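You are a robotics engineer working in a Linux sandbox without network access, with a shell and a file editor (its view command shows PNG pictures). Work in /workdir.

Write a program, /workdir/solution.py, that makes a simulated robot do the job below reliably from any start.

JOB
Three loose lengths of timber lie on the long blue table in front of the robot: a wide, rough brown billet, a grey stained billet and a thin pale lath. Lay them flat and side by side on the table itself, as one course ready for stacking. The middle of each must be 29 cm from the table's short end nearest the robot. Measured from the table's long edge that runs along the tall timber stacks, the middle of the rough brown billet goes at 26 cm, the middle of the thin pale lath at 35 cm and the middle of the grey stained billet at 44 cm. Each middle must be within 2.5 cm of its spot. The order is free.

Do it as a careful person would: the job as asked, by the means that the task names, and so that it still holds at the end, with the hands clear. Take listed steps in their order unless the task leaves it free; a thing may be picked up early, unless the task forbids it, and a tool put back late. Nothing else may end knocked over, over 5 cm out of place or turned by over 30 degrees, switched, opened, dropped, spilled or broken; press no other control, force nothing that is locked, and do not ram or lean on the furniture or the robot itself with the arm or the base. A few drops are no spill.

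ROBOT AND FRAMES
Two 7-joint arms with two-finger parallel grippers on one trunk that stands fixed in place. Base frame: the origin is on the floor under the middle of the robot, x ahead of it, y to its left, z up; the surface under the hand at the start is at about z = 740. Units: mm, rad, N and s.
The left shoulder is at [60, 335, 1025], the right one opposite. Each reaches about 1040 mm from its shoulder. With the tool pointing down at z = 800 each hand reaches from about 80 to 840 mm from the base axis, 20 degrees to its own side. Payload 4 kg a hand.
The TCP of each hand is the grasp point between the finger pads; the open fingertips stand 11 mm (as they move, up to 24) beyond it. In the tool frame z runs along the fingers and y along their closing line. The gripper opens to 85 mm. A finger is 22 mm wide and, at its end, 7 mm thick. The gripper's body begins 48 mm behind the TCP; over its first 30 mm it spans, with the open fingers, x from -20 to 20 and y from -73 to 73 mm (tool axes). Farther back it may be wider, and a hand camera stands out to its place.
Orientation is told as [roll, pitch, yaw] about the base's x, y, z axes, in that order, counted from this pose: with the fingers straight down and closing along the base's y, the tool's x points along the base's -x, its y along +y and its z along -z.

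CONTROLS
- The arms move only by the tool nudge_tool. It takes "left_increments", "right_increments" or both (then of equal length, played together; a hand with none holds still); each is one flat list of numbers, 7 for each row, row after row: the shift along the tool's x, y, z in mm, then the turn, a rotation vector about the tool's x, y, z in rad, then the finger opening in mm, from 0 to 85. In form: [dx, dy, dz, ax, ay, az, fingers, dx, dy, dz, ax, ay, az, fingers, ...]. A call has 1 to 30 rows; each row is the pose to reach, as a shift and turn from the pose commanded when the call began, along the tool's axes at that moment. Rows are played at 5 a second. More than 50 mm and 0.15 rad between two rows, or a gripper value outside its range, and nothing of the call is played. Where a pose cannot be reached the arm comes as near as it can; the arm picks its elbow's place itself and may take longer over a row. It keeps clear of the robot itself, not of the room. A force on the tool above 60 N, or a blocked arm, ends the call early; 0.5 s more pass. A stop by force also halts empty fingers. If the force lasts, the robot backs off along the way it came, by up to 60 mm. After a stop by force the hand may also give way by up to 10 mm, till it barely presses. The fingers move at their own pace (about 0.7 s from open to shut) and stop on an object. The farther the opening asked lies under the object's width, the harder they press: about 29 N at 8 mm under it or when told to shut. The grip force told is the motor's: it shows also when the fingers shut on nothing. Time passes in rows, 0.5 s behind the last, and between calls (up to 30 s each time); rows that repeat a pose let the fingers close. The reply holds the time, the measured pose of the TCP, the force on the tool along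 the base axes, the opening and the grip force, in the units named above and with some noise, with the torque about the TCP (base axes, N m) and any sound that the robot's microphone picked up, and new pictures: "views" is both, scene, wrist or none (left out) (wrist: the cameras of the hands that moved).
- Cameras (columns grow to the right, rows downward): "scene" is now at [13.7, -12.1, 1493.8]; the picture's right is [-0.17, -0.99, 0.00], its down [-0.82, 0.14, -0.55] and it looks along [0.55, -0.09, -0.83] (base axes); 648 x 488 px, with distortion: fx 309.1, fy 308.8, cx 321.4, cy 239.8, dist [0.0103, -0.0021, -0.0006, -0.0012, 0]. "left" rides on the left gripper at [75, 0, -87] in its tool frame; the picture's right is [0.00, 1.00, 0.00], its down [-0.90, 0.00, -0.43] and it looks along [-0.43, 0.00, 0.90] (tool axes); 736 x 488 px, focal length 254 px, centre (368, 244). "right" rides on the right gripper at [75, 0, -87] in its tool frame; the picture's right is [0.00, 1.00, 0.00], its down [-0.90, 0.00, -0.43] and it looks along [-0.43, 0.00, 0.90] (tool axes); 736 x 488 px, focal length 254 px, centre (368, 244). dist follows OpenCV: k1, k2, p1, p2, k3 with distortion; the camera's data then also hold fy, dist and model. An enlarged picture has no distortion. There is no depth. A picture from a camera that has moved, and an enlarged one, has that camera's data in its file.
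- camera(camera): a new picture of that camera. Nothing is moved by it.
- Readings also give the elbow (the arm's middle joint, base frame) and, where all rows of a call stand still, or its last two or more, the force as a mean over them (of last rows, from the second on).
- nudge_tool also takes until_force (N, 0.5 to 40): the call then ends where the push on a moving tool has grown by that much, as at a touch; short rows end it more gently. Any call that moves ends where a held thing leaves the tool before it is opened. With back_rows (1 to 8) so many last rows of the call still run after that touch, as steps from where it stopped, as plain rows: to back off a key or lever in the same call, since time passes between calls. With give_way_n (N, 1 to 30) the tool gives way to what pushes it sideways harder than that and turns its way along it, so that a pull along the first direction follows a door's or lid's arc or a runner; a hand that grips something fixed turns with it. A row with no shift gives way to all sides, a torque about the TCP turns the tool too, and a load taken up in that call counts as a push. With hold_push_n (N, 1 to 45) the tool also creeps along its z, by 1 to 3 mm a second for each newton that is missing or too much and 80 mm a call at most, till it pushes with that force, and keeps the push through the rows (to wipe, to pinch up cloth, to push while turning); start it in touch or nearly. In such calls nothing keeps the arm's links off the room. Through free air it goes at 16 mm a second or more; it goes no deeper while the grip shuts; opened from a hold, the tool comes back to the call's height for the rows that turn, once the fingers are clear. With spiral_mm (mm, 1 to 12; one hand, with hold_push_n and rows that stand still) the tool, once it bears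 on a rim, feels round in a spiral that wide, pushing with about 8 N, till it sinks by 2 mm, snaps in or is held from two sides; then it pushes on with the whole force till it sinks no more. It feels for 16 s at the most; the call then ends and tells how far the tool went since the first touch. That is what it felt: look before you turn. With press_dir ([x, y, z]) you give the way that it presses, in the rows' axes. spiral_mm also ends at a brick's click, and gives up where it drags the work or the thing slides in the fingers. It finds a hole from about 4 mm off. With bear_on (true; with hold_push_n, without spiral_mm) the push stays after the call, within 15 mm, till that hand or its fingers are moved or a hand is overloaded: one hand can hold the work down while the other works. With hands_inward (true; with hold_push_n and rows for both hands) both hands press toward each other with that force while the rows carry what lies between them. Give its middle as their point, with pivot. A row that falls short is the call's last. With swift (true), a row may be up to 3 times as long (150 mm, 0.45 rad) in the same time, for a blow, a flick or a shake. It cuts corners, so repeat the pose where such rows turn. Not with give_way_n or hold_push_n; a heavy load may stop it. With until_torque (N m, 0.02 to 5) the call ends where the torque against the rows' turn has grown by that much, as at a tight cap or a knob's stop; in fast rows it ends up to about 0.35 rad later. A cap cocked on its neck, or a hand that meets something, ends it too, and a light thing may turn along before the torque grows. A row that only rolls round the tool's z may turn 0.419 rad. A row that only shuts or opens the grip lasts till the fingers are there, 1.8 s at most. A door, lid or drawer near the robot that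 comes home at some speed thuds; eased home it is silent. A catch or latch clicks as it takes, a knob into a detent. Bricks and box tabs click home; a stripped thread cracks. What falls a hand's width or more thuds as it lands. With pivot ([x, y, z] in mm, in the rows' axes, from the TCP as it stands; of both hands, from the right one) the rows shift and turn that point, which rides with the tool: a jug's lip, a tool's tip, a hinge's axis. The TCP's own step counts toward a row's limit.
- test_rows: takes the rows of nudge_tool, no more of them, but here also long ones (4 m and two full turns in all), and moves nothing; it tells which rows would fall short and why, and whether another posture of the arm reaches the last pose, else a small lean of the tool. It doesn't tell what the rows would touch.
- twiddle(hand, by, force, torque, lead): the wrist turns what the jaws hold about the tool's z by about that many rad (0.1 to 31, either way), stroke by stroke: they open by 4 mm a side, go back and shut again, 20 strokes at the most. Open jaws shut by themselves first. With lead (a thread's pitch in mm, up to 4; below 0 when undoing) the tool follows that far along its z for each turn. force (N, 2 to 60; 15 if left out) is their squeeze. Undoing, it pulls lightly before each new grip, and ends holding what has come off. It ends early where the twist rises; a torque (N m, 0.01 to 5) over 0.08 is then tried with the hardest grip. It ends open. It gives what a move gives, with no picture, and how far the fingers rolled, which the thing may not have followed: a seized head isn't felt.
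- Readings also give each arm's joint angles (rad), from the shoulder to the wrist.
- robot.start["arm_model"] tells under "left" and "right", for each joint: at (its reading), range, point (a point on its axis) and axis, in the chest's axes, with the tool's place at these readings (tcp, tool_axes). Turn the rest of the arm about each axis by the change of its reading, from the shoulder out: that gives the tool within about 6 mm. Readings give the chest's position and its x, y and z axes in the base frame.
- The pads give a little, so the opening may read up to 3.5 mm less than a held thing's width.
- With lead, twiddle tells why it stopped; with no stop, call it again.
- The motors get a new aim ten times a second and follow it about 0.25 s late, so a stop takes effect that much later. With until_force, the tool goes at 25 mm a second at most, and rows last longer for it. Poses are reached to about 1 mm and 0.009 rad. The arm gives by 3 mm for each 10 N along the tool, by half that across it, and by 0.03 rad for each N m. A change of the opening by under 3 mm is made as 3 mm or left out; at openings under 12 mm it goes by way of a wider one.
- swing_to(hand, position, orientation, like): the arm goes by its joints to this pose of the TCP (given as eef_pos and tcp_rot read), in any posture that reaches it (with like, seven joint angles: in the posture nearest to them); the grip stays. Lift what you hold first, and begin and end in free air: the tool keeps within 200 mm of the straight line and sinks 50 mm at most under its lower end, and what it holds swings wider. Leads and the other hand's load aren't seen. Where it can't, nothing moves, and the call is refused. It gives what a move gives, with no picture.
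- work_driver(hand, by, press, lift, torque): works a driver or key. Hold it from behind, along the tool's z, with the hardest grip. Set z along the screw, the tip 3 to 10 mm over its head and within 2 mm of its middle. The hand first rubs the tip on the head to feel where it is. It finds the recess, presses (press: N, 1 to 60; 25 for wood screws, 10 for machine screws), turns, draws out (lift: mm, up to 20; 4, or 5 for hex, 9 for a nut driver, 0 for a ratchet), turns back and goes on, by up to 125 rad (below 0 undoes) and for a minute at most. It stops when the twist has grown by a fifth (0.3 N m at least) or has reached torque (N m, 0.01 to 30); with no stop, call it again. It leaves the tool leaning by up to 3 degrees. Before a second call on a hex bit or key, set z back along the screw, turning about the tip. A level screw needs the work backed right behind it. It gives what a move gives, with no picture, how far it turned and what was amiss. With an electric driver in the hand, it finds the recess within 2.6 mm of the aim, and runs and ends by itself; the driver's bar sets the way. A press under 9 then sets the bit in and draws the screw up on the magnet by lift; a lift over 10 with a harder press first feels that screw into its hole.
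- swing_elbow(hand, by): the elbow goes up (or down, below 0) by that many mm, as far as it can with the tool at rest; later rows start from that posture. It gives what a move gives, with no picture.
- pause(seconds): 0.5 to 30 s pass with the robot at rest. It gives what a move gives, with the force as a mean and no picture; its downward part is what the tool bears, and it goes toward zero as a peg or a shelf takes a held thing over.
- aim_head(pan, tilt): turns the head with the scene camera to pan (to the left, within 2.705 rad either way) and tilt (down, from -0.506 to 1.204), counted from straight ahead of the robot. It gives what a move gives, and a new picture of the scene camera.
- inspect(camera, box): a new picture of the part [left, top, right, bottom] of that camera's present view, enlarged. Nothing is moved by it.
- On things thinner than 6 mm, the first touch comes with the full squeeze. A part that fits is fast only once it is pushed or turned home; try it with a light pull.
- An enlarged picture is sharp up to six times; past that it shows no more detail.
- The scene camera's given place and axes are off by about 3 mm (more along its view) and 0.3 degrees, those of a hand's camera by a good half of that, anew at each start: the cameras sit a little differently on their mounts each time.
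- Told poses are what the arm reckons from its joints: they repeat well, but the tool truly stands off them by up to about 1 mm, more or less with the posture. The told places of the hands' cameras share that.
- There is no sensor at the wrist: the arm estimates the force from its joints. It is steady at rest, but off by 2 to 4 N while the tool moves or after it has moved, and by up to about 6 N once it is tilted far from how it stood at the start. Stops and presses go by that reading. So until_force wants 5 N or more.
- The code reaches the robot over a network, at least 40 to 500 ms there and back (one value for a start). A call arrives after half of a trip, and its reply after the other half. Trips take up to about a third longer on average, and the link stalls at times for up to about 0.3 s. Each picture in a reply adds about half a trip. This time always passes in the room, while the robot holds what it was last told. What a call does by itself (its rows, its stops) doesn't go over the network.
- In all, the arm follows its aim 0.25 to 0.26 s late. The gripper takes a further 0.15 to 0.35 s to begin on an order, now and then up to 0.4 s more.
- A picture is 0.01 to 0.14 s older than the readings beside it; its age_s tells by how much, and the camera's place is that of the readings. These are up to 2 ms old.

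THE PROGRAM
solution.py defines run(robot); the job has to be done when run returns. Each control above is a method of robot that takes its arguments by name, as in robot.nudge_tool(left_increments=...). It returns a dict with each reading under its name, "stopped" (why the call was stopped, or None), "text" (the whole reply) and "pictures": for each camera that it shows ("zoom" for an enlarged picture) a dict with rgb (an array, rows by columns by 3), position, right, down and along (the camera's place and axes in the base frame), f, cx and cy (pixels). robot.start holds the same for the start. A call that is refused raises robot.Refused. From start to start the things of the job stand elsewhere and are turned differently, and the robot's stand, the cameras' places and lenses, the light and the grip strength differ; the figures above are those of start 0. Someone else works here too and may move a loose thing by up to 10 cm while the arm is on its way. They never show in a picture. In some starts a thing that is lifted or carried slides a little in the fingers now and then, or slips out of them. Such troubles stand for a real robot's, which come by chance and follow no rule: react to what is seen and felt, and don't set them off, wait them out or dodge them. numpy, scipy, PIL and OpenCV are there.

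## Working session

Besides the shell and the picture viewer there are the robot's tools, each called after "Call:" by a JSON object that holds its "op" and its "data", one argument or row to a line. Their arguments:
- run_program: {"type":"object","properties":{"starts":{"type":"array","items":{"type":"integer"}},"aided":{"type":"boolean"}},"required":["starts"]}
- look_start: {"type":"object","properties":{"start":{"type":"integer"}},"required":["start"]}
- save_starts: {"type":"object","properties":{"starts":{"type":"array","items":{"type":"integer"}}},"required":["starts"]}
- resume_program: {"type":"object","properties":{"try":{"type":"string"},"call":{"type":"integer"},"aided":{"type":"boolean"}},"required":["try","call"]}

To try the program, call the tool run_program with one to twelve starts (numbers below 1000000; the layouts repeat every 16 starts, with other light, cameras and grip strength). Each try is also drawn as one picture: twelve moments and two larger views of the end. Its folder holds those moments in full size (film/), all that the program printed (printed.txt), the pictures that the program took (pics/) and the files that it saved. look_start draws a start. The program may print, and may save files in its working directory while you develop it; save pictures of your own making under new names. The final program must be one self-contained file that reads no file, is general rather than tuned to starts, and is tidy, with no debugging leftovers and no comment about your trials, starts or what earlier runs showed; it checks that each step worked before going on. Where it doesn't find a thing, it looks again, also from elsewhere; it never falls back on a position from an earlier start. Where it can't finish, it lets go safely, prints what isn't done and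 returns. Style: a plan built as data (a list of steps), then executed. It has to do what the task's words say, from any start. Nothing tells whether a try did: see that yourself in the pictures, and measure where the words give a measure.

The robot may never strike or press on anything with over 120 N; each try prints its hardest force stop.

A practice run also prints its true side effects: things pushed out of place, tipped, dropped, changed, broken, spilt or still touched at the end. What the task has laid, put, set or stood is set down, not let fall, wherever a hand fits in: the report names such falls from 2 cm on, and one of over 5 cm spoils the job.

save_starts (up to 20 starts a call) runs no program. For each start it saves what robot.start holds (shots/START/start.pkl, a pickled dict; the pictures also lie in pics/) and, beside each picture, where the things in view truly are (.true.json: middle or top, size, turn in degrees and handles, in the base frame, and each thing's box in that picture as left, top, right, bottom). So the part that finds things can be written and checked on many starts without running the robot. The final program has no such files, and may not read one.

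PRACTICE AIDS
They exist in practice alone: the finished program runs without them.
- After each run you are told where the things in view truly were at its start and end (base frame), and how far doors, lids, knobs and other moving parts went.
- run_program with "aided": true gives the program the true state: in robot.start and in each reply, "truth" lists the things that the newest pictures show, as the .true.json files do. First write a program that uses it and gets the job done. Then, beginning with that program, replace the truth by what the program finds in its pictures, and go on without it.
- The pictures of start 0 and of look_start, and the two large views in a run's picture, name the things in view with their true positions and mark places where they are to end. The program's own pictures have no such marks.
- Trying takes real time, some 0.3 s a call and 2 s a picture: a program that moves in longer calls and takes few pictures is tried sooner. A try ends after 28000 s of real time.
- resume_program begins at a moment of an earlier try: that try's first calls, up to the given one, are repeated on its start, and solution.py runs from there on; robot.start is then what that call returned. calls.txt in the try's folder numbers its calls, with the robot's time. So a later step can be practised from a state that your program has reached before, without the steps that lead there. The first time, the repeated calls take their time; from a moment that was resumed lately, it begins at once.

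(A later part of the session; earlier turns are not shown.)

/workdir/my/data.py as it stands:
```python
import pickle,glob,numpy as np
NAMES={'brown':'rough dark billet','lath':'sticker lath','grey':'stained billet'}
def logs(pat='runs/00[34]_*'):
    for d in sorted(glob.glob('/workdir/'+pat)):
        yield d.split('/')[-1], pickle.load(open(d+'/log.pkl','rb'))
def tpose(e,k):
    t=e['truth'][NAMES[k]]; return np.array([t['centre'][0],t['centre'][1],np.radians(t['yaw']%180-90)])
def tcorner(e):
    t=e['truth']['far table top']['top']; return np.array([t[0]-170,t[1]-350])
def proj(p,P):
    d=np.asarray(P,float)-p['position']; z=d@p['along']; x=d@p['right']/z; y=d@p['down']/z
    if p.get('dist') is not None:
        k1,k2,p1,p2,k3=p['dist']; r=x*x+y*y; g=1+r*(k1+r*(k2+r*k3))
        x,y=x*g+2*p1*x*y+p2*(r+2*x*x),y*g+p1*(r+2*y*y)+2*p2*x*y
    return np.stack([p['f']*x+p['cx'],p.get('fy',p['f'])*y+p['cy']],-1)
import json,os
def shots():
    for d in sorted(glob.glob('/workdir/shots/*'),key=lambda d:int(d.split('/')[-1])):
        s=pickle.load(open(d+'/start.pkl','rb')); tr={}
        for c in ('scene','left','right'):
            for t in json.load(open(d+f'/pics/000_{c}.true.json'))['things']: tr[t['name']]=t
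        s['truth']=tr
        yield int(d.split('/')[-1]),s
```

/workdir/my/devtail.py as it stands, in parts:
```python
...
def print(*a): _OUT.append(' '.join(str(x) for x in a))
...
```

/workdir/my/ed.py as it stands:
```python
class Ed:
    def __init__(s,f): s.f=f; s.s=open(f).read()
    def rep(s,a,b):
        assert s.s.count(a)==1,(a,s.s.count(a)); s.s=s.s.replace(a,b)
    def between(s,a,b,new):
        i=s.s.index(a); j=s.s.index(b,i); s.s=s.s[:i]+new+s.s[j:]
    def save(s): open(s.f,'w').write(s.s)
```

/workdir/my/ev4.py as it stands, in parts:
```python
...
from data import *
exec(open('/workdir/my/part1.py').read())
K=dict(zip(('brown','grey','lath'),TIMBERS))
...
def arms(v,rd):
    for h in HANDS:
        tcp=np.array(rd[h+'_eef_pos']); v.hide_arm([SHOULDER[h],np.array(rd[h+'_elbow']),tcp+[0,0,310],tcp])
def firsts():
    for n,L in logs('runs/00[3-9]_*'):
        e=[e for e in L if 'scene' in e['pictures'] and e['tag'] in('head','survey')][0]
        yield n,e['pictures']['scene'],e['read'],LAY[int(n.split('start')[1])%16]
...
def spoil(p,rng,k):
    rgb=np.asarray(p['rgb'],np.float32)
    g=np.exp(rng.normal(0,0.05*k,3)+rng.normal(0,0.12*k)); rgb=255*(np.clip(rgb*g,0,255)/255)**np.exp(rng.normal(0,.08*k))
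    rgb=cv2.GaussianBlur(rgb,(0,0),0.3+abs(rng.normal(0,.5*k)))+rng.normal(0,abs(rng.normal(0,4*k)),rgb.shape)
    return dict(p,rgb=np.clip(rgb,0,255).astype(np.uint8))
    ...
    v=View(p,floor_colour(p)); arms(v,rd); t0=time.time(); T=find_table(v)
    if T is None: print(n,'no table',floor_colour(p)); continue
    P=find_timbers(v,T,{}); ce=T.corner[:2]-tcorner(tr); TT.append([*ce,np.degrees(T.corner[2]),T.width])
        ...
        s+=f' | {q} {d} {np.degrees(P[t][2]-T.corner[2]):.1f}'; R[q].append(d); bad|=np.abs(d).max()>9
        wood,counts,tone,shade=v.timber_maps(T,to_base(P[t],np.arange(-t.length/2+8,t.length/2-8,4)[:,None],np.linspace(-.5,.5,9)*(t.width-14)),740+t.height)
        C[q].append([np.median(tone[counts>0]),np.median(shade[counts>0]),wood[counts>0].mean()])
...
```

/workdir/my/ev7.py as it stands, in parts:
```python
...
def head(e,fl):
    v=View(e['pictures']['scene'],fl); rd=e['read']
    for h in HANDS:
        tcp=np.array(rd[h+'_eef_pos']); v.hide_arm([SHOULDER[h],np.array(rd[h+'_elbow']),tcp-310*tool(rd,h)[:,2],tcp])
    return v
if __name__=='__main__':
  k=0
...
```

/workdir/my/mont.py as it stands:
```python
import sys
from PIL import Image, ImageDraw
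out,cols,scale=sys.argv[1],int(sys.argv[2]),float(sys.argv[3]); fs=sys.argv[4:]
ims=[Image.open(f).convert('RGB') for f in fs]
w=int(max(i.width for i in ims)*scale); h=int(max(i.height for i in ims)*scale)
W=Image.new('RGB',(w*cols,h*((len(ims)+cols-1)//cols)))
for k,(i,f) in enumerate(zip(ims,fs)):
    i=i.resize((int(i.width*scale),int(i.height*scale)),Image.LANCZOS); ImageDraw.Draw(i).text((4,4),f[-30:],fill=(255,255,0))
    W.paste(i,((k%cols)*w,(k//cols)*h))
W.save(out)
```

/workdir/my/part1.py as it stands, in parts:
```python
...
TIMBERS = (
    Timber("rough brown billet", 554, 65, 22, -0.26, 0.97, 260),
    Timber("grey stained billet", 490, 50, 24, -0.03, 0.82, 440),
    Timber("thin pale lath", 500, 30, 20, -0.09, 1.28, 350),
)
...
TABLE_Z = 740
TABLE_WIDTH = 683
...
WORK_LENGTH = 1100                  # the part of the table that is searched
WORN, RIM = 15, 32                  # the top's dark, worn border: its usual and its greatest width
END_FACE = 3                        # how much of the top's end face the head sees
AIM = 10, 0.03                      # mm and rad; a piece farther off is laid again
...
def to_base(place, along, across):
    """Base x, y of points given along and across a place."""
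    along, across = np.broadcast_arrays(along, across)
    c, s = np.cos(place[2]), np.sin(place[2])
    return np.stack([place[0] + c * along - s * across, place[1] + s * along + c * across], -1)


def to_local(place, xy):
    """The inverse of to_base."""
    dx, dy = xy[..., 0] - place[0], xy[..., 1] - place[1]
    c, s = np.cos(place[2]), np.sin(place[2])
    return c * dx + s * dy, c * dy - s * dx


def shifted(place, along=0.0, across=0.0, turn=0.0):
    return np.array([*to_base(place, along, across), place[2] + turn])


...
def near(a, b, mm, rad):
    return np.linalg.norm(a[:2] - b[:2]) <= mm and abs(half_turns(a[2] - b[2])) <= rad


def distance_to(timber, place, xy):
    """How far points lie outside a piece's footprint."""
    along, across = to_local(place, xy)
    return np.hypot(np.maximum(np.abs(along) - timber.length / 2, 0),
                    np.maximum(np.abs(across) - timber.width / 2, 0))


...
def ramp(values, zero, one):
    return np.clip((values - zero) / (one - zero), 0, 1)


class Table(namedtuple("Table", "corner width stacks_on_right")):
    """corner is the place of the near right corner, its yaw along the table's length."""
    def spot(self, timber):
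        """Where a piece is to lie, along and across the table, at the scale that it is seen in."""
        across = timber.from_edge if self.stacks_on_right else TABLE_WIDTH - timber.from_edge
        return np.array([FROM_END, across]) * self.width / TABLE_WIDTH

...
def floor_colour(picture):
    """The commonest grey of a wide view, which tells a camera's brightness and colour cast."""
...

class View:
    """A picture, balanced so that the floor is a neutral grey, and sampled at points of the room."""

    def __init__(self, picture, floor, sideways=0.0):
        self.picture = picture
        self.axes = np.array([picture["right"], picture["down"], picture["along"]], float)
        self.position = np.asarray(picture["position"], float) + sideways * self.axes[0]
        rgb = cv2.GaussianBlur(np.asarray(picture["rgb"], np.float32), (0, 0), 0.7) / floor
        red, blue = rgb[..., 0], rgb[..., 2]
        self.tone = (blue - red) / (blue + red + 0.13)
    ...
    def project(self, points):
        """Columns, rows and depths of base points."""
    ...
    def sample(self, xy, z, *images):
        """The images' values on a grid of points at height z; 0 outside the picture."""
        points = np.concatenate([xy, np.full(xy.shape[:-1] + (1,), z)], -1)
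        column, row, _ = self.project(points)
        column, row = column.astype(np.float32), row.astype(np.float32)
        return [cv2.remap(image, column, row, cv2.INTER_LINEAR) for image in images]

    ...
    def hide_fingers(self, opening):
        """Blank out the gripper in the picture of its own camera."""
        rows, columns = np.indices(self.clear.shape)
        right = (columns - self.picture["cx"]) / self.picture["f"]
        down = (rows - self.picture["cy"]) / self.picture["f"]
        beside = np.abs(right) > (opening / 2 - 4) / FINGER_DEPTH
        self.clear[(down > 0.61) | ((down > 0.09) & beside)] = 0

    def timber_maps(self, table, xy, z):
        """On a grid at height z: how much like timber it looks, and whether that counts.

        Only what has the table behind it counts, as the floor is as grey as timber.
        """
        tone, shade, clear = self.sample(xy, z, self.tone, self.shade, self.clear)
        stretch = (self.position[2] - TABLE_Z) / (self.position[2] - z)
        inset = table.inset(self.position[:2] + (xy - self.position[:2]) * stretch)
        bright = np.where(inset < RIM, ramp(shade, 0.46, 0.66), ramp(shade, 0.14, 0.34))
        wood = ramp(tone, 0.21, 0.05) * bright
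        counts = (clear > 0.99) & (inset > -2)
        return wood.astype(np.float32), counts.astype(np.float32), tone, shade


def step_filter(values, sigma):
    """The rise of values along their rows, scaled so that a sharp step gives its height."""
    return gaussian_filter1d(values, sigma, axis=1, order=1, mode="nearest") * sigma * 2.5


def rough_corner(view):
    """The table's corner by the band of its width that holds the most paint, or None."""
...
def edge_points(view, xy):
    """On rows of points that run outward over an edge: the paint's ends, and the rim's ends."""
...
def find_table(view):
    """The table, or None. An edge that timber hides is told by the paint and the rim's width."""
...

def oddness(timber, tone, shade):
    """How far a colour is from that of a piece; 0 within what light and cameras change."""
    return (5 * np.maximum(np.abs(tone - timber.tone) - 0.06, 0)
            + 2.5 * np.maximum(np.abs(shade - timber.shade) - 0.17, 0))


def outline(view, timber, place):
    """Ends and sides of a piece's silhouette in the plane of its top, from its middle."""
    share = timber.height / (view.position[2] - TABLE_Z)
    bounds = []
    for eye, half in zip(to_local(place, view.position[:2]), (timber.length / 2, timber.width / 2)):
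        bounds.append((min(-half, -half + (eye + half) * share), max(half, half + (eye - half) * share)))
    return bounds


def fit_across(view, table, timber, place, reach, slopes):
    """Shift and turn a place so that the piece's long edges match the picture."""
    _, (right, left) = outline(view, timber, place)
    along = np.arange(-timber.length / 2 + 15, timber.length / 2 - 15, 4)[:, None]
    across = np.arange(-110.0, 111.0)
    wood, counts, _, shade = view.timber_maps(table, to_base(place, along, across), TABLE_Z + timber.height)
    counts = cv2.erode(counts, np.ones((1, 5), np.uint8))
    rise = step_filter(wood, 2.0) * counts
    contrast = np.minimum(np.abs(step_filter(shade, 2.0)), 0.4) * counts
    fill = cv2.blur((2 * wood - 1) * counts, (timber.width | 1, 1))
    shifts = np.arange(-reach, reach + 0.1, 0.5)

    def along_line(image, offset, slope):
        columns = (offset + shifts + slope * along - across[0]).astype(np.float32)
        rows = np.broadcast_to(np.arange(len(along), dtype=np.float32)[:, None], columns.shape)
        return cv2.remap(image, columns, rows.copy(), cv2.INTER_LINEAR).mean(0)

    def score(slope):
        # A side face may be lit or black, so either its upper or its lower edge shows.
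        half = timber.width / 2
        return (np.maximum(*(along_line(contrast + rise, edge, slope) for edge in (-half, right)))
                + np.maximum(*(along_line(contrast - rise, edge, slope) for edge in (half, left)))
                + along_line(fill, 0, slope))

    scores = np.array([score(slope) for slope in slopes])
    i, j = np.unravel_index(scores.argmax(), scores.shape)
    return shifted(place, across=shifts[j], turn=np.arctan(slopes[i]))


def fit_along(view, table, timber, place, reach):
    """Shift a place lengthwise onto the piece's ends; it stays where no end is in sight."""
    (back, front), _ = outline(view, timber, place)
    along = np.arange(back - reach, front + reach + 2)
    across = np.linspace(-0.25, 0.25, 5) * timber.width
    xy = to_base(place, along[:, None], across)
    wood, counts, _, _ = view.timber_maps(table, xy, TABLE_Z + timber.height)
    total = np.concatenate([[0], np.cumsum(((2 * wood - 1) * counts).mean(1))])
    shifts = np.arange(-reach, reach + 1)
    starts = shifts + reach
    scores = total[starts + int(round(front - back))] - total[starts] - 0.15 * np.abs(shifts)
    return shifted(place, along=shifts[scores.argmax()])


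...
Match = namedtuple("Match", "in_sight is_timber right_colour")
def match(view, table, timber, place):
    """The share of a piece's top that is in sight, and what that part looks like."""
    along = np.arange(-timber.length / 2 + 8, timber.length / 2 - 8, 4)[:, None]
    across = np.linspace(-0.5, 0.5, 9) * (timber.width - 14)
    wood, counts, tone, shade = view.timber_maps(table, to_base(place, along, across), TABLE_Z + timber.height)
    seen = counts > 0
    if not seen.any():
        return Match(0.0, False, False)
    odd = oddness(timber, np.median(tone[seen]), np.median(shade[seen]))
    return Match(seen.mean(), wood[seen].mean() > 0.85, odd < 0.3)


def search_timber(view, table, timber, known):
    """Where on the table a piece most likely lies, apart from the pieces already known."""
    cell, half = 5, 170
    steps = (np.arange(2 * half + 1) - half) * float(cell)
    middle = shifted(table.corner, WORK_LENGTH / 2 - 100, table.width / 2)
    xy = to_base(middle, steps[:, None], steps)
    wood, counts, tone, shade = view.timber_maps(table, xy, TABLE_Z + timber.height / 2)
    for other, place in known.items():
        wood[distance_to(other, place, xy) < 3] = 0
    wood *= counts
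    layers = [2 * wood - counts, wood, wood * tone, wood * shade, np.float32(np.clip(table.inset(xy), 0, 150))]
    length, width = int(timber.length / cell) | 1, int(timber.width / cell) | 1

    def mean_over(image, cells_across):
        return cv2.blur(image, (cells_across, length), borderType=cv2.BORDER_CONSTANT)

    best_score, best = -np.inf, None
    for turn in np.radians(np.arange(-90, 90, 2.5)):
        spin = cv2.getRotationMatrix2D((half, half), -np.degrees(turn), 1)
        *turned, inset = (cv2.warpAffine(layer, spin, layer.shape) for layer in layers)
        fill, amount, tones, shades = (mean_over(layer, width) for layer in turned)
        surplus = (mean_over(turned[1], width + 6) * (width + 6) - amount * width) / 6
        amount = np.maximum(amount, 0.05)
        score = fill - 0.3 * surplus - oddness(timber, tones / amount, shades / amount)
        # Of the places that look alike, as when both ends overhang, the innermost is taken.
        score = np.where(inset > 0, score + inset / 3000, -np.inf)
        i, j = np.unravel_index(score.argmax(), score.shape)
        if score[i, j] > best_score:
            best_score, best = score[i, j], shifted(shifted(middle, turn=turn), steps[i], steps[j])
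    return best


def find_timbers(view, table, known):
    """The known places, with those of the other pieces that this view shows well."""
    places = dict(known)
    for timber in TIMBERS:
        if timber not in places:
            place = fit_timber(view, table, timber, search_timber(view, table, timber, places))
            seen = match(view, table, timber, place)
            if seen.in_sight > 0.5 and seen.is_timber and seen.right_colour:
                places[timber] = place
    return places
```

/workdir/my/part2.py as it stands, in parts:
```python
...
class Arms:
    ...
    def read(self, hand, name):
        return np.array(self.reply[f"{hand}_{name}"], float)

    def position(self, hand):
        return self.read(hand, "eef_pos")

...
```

```bash
cd /workdir/my && cp part1.py part1_v2.py && python3 - <<'E'
from ed import Ed
e=Ed('part1.py')
e.between('    def timber_maps','def step_filter','''    def maps(self, table, timber, xy):
        """How a grid of points looks at the height of a piece's top.

        Only what has the table behind it counts, as the floor is as grey as timber.
        """
        z = TABLE_Z + timber.height
        tone, shade, clear = self.sample(xy, z, self.tone, self.shade, self.clear)
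        stretch = (self.position[2] - TABLE_Z) / (self.position[2] - z)
        behind = self.position[:2] + (xy - self.position[:2]) * stretch
        inset, from_end = table.inset(behind), to_local(table.corner, behind)[0]
        darkest = np.select([from_end < RIM, inset < RIM], [END_RIM_SHADE, SIDE_RIM_SHADE], SHADOW_SHADE)
        wood = ramp(tone, 0.21, 0.05) * ramp(shade, darkest - 0.1, darkest + 0.1)
        odd = {piece: np.hypot((tone - piece.tone) / 0.05, np.log(shade / piece.shade + 0.01) / 0.2)
               for piece in TIMBERS}
        own = wood * ramp(odd.pop(timber) - np.minimum(*odd.values()), 0.7, -0.7)
        counts = (clear > 0.99) & (inset > -2)
        return Maps(*(np.float32(layer) for layer in (wood, own, counts, shade)))


''')
e.rep('''class View:
''','''# wood: how much like any timber, own: how much like this piece rather than another.
Maps = namedtuple("Maps", "wood own counts shade")


class View:
''')
e.rep('''END_FACE = 3 ''','''END_RIM_SHADE, SIDE_RIM_SHADE, SHADOW_SHADE = 0.42, 0.56, 0.24      # timber is lighter than these
END_FACE = 3 ''')
e.between('def oddness','def outline','')
e.rep('wood, counts, _, shade = view.timber_maps(table, to_base(place, along, across), TABLE_Z + timber.height)','wood, own, counts, shade = view.maps(table, timber, to_base(place, along, across))')
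e.rep('fill = cv2.blur((2 * wood - 1) * counts,','fill = cv2.blur((wood + own - 1) * counts,')
e.rep('''    xy = to_base(place, along[:, None], across)
    wood, counts, _, _ = view.timber_maps(table, xy, TABLE_Z + timber.height)
''','''    wood, _, counts, _ = view.maps(table, timber, to_base(place, along[:, None], across))
''')
e.between('    wood, counts, tone, shade = view.timber_maps(table, to_base(place, along, across), TABLE_Z + timber.height)\n    seen','def search_timber','''    wood, own, counts, _ = view.maps(table, timber, to_base(place, along, across))
    seen = counts > 0
    if not seen.any():
        return Match(0.0, False, False)
    return Match(seen.mean(), wood[seen].mean() > 0.85, own[seen].mean() > 0.55)


''')
e.between('def search_timber','def find_timbers','''def search_timber(view, table, timber, known):
    """Where on the table a piece most likely lies, apart from the pieces already known."""
    cell, half = 5, 170
    steps = (np.arange(2 * half + 1) - half) * float(cell)
    middle = shifted(table.corner, WORK_LENGTH / 2 - 100, table.width / 2)
    xy = to_base(middle, steps[:, None], steps)
    _, own, counts, _ = view.maps(table, timber, xy)
    for other, place in known.items():
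        own[distance_to(other, place, xy) < 3] = 0
    layers = (2 * own - 1) * counts, np.float32(np.clip(table.inset(xy), 0, 150))
    footprint = int(timber.width / cell) | 1, int(timber.length / cell) | 1
    best_score, best = -np.inf, None
    for turn in np.radians(np.arange(-90, 90, 2.5)):
        spin = cv2.getRotationMatrix2D((half, half), -np.degrees(turn), 1)
        likeness, inset = (cv2.warpAffine(layer, spin, layer.shape) for layer in layers)
        fill = cv2.blur(likeness, footprint, borderType=cv2.BORDER_CONSTANT)
        # Of the places that look alike, as when both ends overhang, the innermost is taken.
        score = np.where(inset > 0, fill + inset / 3000, -np.inf)
        i, j = np.unravel_index(score.argmax(), score.shape)
        if score[i, j] > best_score:
            best_score, best = score[i, j], shifted(shifted(middle, turn=turn), steps[i], steps[j])
    return best


''')
e.save()
s=open('ev4.py').read()
i=s.index('        wood,counts,tone,shade=v.timber_maps'); j=s.index('    if bad:')
s=s[:i]+'''        wood,own,counts,shade=v.maps(T,t,to_base(P[t],np.arange(-t.length/2+8,t.length/2-8,4)[:,None],np.linspace(-.5,.5,9)*(t.width-14)))
        C[q].append([own[counts>0].mean(),counts.mean(),wood[counts>0].mean()])
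'''+s[j:]
s=s.replace("runs/00[3-9]_*","runs/0[01][0-9]_*").replace("        e=[e for e in L if 'scene'","        if n[:3] in('001','002'): continue\n        e=[e for e in L if 'scene'").replace('>9\n','>13\n')
open('ev4.py','w').write(s)
s=open('data.py').read().replace("        yield d.split('/')[-1], pickle","        if not os.path.exists(d+'/log.pkl'): continue\n        yield d.split('/')[-1], pickle"); open('data.py','w').write(s)
E
cat > ev8.py <<'E'
# all surveys of the stress runs: missing pieces, overlaps, weakest matches; overlays of odd ones
from ev7 import *
np.set_printoptions(precision=2)
def overlay(e,v,P,name):
    im=cv2.resize(np.array(e['pictures']['scene']['rgb']),None,fx=3,fy=3,interpolation=cv2.INTER_CUBIC)
    for t,pl in P.items():
        c,r,_=v.project(np.c_[to_base(pl,np.array([-1,1,1,-1])*t.length/2,np.array([-1,-1,1,1])*t.width/2),np.full(4,740+t.height)])
        cv2.polylines(im,[np.int32(np.c_[c+.5,r+.5]*3)],True,[(255,0,0),(0,255,0),(255,255,0)][TIMBERS.index(t)],1)
    cv2.imwrite(name,im[400:1150,500:1450,::-1])
if __name__=='__main__':
  C={k:[] for k in K}; k=0
  for n,L in logs(sys.argv[1]):
    S=[e for e in L if 'scene' in e['pictures'] and e['tag']=='survey' and abs(e['read']['head pan, tilt'][0])<.05]
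    fl=floor_colour(S[0]['pictures']['scene']); prev={}
    for j,e in enumerate(S):
        v=head(e,fl); T=find_table(v)
        if T is None: print(n,j,'no table'); continue
        P=find_timbers(v,T,{}); odd=len(P)<3
        moved=[t.name for t in P if t in prev and not near(P[t],prev[t],7,.02)]; odd|=len(moved)>1; prev=P
        for q,t in K.items():
            if t not in P: continue
            wood,own,counts,shade=v.maps(T,t,to_base(P[t],np.arange(-t.length/2+8,t.length/2-8,4)[:,None],np.linspace(-.5,.5,9)*(t.width-14)))
            C[q].append([own[counts>0].mean(),counts.mean(),wood[counts>0].mean()]); odd|=C[q][-1][0]<.72
        if odd: print(n,j,len(P),moved,[np.array(C[q][-1]) for q in K]); overlay(e,v,P,f'ov{sys.argv[2]}{k}.png'); k+=1
  for q in K: c=np.array(C[q]); print(q,len(c),'own,sight,wood min',c.min(0),'med',np.median(c,0))
E
rm -f ov*.png; (python3 ev8.py 'runs/014_*' a > o1.txt & python3 ev8.py 'runs/013_*' b > o2.txt; wait); cat o1.txt o2.txt; (python3 ev4.py f 0 > o1.txt & python3 ev4.py f 1.5 4 > o2.txt; wait); cat o1.txt o2.txt | cut -c1-180
```

```text
014_start1137 3 3 ['rough brown billet'] [array([0.63, 0.89, 1.  ], dtype=float32), array([1., 1., 1.], dtype=float32), array([0.96, 0.93, 1.  ], dtype=float32)]
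014_start1137 4 3 ['rough brown billet'] [array([0.64, 0.9 , 1.  ], dtype=float32), array([1., 1., 1.], dtype=float32), array([0.96, 0.93, 1.  ], dtype=float32)]
014_start1137 5 3 [] [array([0.64, 0.9 , 1.  ], dtype=float32), array([1., 1., 1.], dtype=float32), array([0.96, 0.93, 1.  ], dtype=float32)]
014_start1137 6 3 ['rough brown billet'] [array([0.63, 0.9 , 1.  ], dtype=float32), array([1., 1., 1.], dtype=float32), array([0.96, 0.93, 1.  ], dtype=float32)]
brown 80 own,sight,wood min [0.63 0.89 1.  ] med [0.97 1.   1.  ]
grey 80 own,sight,wood min [0.99 0.88 0.99] med [1. 1. 1.]
lath 80 own,sight,wood min [0.93 0.92 1.  ] med [0.95 1.   1.  ]
brown 71 own,sight,wood min [0.85 0.89 1.  ] med [0.98 1.   1.  ]
grey 71 own,sight,wood min [0.97 0.83 0.99] med [1. 1. 1.]
lath 71 own,sight,wood min [0.93 0.73 1.  ] med [0.94 1.   1.  ]
table 61 [ -1.8   5.1  -0.1 682.4] [3.3 4.4 0.2 4.1] [-10.2  -6.2  -0.4 673.6] [  5.3  16.9   0.3 693.8]
brown 61 [3.5 0.3] [3.4 3.4] [10.  12.6] colour [ 98.8 100.  100. ] [ 85.8  87.4 100. ] [ 99.8 100.  100. ]
grey 61 [-0.8 -4.5] [3.9 3.7] [10.  11.5] colour [ 99.8 100.  100. ] [97.  87.4 99.7] [100. 100. 100.]
lath 61 [ 1.4 -0.9] [2.5 3.5] [7.  9.9] colour [ 95.2 100.  100. ] [ 93.8  87.6 100. ] [ 96.5 100.  100. ]
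003_start1 tab [-3.5  6.8] yaw -0.08 w 674 True | brown [-4.  -1.6] 0.2 | grey [ -9.  -13.1] 0.6 | lath [-3.  -6.1] 0.0 0.4s
004_start11 tab [-0.9  7.7] yaw -0.23 w 681 True | brown [-46.    0.2] 0.2 | grey [-2.  -7.9] -0.3 | lath [ 1.  -2.8] 0.3 0.4s
004_start20 tab [0.9 5.1] yaw 0.27 w 686 True | brown [7.  0.6] -0.1 | grey [ 5.  -0.9] 0.0 lath MISSING 0.5s
006_start1004 tab [-2.9  0.4] yaw -0.35 w 688 True | brown [6.3 3.9] 0.4 | grey [-3.  -4.2] 0.0 lath MISSING 0.4s
006_start1006 tab [-5.5 10.1] yaw -0.05 w 684 True | brown [-70.   -1.1] 0.1 | grey [-4.  -4.2] 0.0 | lath [4.  1.8] 0.0 0.4s
014_start1136 tab [-3.5  5.5] yaw -0.19 w 679 True | brown [-16.  -1.] 0.1 | grey [-5.  -8.5] 0.0 lath MISSING 0.4s
table 61 [ -2.    5.   -0.1 683.2] [3.3 4.6 0.2 4.5] [ -9.7  -8.6  -0.5 673.8] [  5.5  17.    0.3 694.4]
brown 61 [1.8 0.9] [12.   3.6] [70.  12.5] colour [ 97.6 100.  100. ] [58.1 88.1 93. ] [ 99.6 100.  100. ]
grey 61 [-0.9 -4.7] [4.1 3.9] [10.  13.1] colour [ 99.9 100.  100. ] [91.8 88.2 99.6] [100. 100. 100.]
lath 58 [ 1.8 -0.7] [2.4 3.7] [ 8.  10.7] colour [ 95.3 100.  100. ] [ 88.6  87.6 100. ] [ 97. 100. 100.]
```

```bash
cd /workdir/my && sed -i 's/554, 65, 22, -0.26, 0.97/554, 65, 22, -0.24, 1.04/' part1.py && cat > t5.py <<'E'
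from ev8 import *
rng=np.random.default_rng(4); ims=[]
for n,p,rd,tr in firsts():
    p=spoil(p,rng,1.5)
    if n in('004_start11','004_start20','006_start1004','006_start1006','014_start1136'):
        v=View(p,floor_colour(p)); arms(v,rd); T=find_table(v); P=find_timbers(v,T,{}); print(n,floor_colour(p),len(P))
        overlay(dict(pictures=dict(scene=p)),v,P,f'ovc{len(ims)}.png'); ims.append(1)
# real starts, true places
for cam in('scene','left','right'):
  C={k:[] for k in K}
  for n,s in SH.items():
    p=s['pictures'][cam]; v=View(p,floor_colour(p)); T=Table(np.array([*tcorner(s)+(0,5),0]),683,True)
    arms(v,s) if cam=='scene' else v.hide_fingers(85)
    for q,t in K.items():
        wood,own,counts,shade=v.maps(T,t,to_base(tpose(s,q),np.arange(-t.length/2+18,t.length/2-18,4)[:,None],np.linspace(-.5,.5,5)*(t.width-26)))
        m=(counts>0)&(wood>.9)
        if m.mean()>.3: C[q].append(own[m].mean())
  print(cam,{q:(len(c),np.percentile(c,[0,5,50]).round(2)) for q,c in C.items()})
E
python3 t5.py; python3 mont.py a.png 3 0.5 ovc*.png
```

```text
004_start11 [183.81 159.44 168.69] 3
004_start20 [181.44 177.   179.5 ] 2
006_start1004 [156.25 150.88 176.62] 2
006_start1006 [172.47 200.56 211.62] 3
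014_start1136 [195.94 199.75 213.25] 2
scene {'brown': (96, array([0.96, 0.99, 1.  ])), 'grey': (96, array([0.98, 0.99, 1.  ])), 'lath': (96, array([0.65, 0.91, 0.94]))}
left {'brown': (25, array([0.99, 1.  , 1.  ])), 'grey': (96, array([0.95, 0.99, 1.  ])), 'lath': (96, array([0.  , 0.85, 0.91]))}
right {'brown': (96, array([0.35, 0.73, 0.93])), 'grey': (22, array([0.95, 0.97, 1.  ])), 'lath': (81, array([0.03, 0.57, 0.91]))}
```

View /workdir/my/a.png

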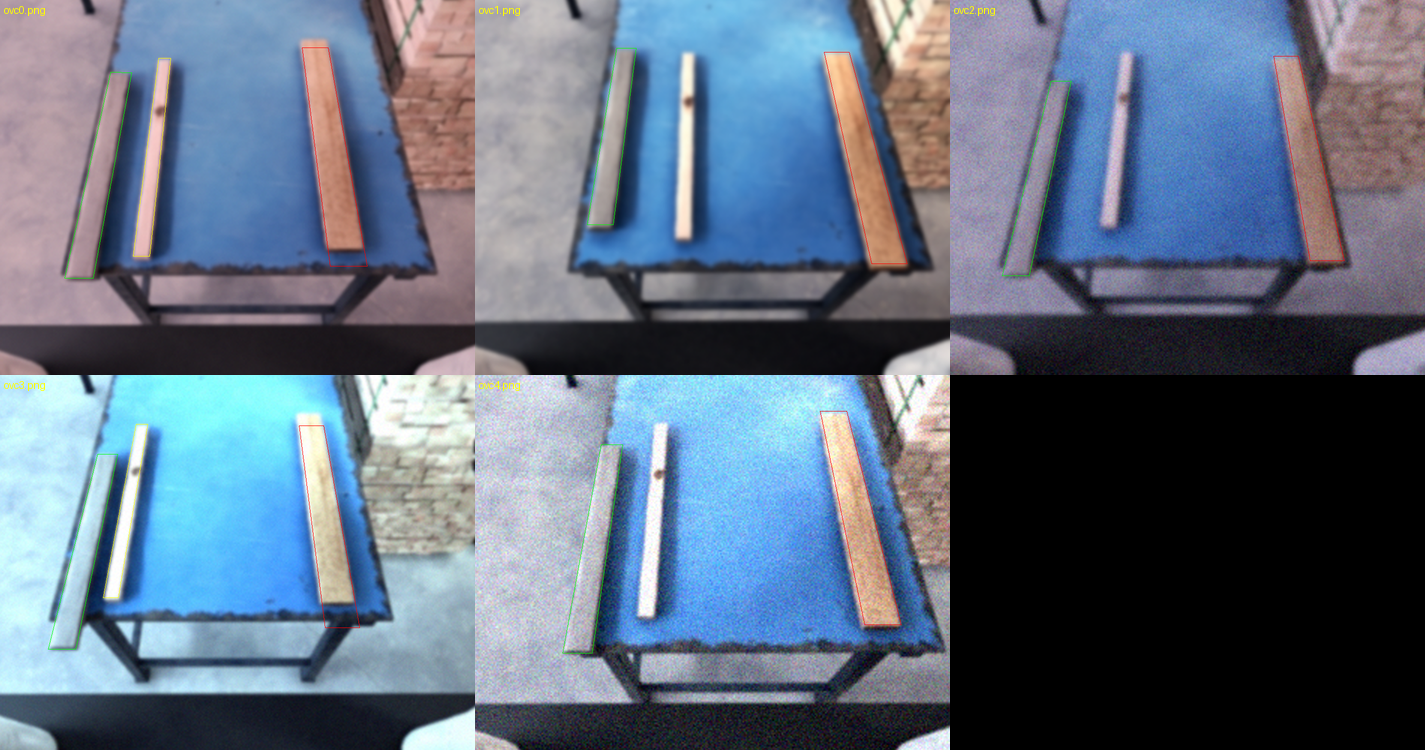

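```bash
cd /workdir/my && python3 - <<'E'
from ed import Ed
e=Ed('part1.py')
e.rep('''    _, own, counts, _ = view.maps(table, timber, xy)
    for other, place in known.items():
        own[distance_to(other, place, xy) < 3] = 0
    layers = (2 * own - 1) * counts, np.float32(np.clip(table.inset(xy), 0, 150))
''','''    wood, own, counts, _ = view.maps(table, timber, xy)
    evidence = 1.4 * wood + 0.6 * own - 1
    for other, place in known.items():
        evidence[distance_to(other, place, xy) < 3] = -1
    layers = evidence * counts, np.float32(np.clip(table.inset(xy), 0, 150))
''')
e.rep('''            if seen.in_sight > 0.5 and seen.is_timber and seen.right_colour:
''','''            only_one_left = (len(places) == len(TIMBERS) - 1
                             and all(distance_to(other, at, place) > 0 for other, at in places.items()))
            if seen.in_sight > 0.5 and seen.is_timber and (seen.right_colour or only_one_left):
''')
e.save()
E
rm -f ov*.png; (python3 ev8.py 'runs/014_*' a > o1.txt & python3 ev8.py 'runs/01[123]_*' b > o2.txt; wait); cat o1.txt o2.txt; (python3 ev4.py f 0 > o1.txt & python3 ev4.py f 1.5 4 > o2.txt; wait); cat o1.txt o2.txt | cut -c1-180;  (python3 ev4.py f 1.5 5 > o1.txt & python3 ev4.py f 1.5 6 > o2.txt; wait); cat o1.txt o2.txt | cut -c1-180
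```

```text
brown 80 own,sight,wood min [0.77 0.89 1.  ] med [0.98 1.   1.  ]
grey 80 own,sight,wood min [0.99 0.88 0.99] med [1. 1. 1.]
lath 80 own,sight,wood min [0.92 0.92 1.  ] med [0.94 1.   1.  ]
013_start1122 8 3 ['rough brown billet', 'thin pale lath'] [array([0.99, 1.  , 1.  ], dtype=float32), array([1.  , 0.83, 1.  ], dtype=float32), array([0.93, 0.86, 1.  ], dtype=float32)]
brown 167 own,sight,wood min [0.87 0.83 1.  ] med [0.99 1.   1.  ]
grey 167 own,sight,wood min [0.97 0.78 0.99] med [1. 1. 1.]
lath 167 own,sight,wood min [0.92 0.73 1.  ] med [0.94 1.   1.  ]
table 61 [ -1.8   5.1  -0.1 682.4] [3.3 4.4 0.2 4.1] [-10.2  -6.2  -0.4 673.6] [  5.3  16.9   0.3 693.8]
brown 61 [3.6 0.3] [3.4 3.4] [ 9.  12.6] colour [ 99. 100. 100.] [ 92.   88.1 100. ] [ 99.9 100.  100. ]
grey 61 [-0.8 -4.5] [3.9 3.7] [10.  11.5] colour [ 99.8 100.  100. ] [97.  87.4 99.7] [100. 100. 100.]
lath 61 [ 1.4 -0.9] [2.5 3.5] [7.  9.9] colour [ 94.6 100.  100. ] [ 93.1  87.6 100. ] [ 96.2 100.  100. ]
003_start1 tab [-3.5  6.8] yaw -0.08 w 674 True | brown [-4.  -1.6] 0.2 | grey [ -9.  -13.1] 0.6 | lath [-3.  -6.1] 0.0 0.5s
table 61 [ -2.    5.   -0.1 683.2] [3.3 4.6 0.2 4.5] [ -9.7  -8.6  -0.5 673.8] [  5.5  17.    0.3 694.4]
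brown 61 [4.2 0.8] [3.2 3.6] [12.  12.5] colour [ 98.5 100.  100. ] [ 65.4  88.1 100. ] [ 99.7 100.  100. ]
grey 61 [-0.9 -4.7] [4.1 3.9] [10.  13.1] colour [ 99.9 100.  100. ] [91.8 88.2 99.6] [100. 100. 100.]
lath 61 [ 1.8 -0.7] [2.4 3.7] [ 9.  10.7] colour [ 94.8 100.  100. ] [ 70.   87.6 100. ] [ 97. 100. 100.]
006_start1007 tab [10.1  5.5] yaw 0.24 w 683 True | brown [-6.   2.7] -0.5 | grey [-15.   -4.3] 0.0 | lath [-7.  -1.3] 0.0 0.4s
006_start1014 no table [234.2 223.1 241.8]
012_start1111 no table [146.5 162.2 158.6]
012_start1113 no table [198.4 180.7 230.8]
table 58 [ -1.9   5.   -0.1 682.8] [3.7 4.5 0.2 4.4] [-10.1  -7.6  -0.5 673.1] [ 10.1  16.6   0.3 693.9]
brown 58 [3.8 0.9] [3.5 3.5] [10.  12.1] colour [ 98.2 100.  100. ] [63.9 87.4 99.9] [100. 100. 100.]
grey 58 [-1.1 -4.7] [4.5 3.9] [15.  12.1] colour [ 99.9 100.  100. ] [95.4 86.6 99.3] [100. 100. 100.]
lath 58 [ 1.4 -0.9] [2.7 3.7] [7.  9.9] colour [ 94.4 100.  100. ] [  4.8  87.6 100. ] [ 96.3 100.  100. ]
006_start1014 no table [101.3 116.5 133.4]
012_start1111 no table [127.3 128.8 148.4]
013_start1125 tab [-2.1  1. ] yaw -0.07 w 687 True | brown [ 3.  13.3] 0.0 | grey [ 4.  -0.7] 0.0 | lath [4.  3.3] 0.0 0.4s
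table 59 [ -2.    4.9  -0.1 683.1] [3.3 4.6 0.2 4.8] [-10.  -12.4  -0.4 673.8] [  5.3  17.    0.3 699.5]
brown 59 [4.1 0.7] [3.2 3.6] [ 9.  13.3] colour [ 98.2 100.  100. ] [59.2 88.1 99.8] [100. 100. 100.]
grey 59 [-1.  -4.7] [4.2 3.9] [11.  11.9] colour [ 99.8 100.  100. ] [91.1 87.4 99.4] [100. 100. 100.]
lath 59 [ 1.6 -0.7] [2.6 3.8] [ 7.  10.7] colour [ 94.6 100.  100. ] [  0.   87.6 100. ] [ 97.4 100.  100. ]
```

```bash
cd /workdir/my && cat > t6.py <<'E'
from ev8 import *
np.set_printoptions(precision=1)
D=[];N=[]
for seed,k in((0,0),(5,1.5),(6,1.5)):
  rng=np.random.default_rng(seed); D=[]; N=[]
  for n,p,rd,tr in firsts():
    if k: p=spoil(p,rng,k)
    v=View(p,floor_colour(p)); arms(v,rd); T=find_table(v); r=rough_corner(v)
    outward = np.arange(-45.0, 30.0); lengthwise = np.arange(40.0, WORK_LENGTH, 6)[:, None]; crosswise = np.arange(30.0, TABLE_WIDTH - 30, 6)[:, None]
    rows = ((-outward, crosswise), (lengthwise, -outward), (lengthwise, TABLE_WIDTH + outward))
    ed=[edge_points(v, to_base(r, a, c)) for a,c in rows]; cnt=[len(x) for e in ed for x in e]; N.append(cnt)
    if T is None: print(n,cnt,r[:2]-tcorner(tr)); cv2.imwrite(f'ovd{n}{seed}.png',np.hstack([p['rgb'][...,::-1],cv2.cvtColor(np.uint8(v.paint*255),cv2.COLOR_GRAY2BGR)]))
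    else: D.append([*(shifted(r,290,350)-T.place(T.spot(TIMBERS[2])))[:2],np.degrees(r[2]-T.corner[2])])
  D=np.array(D); print(k,'rough-fine',D.mean(0),D.std(0),D.min(0),D.max(0),'counts min',np.min(N,0),'med',np.median(N,0))
E
rm -f ov*.png; python3 t6.py; python3 mont.py a.png 2 0.6 ovd*.png
```

```text
0 rough-fine [-2.9  0.1  0. ] [2.2 7.4 0.6] [ -8.6 -15.   -1.7] [ 1.5 20.5  1.2] counts min [68 36 78  0 71 22] med [ 82.  65. 175.  65.  92. 120.]
006_start1014 [90, 88, 80, 0, 10, 0] [-16.   20.6]
012_start1111 [76, 24, 177, 0, 91, 0] [2.5 7.5]
012_start1113 [83, 79, 175, 61, 15, 35] [-5.2 -6. ]
1.5 rough-fine [-3.1 -0.9  0.1] [2.8 7.  0.6] [-11.4 -12.9  -1.2] [ 4.5 18.2  1. ] counts min [67  0 78  0 10  0] med [ 83.  67. 175.  61.  91.  78.]
006_start1014 [86, 36, 81, 0, 91, 0] [-11.8  19. ]
012_start1111 [76, 21, 177, 0, 92, 0] [10.4 -7.9]
1.5 rough-fine [-3.2  0.1  0. ] [2.7 8.4 0.7] [-10.9 -13.   -2. ] [ 2.8 22.7  1.1] counts min [67 21 78  0 28  0] med [ 83.  62. 175.  63.  91.  86.]
```

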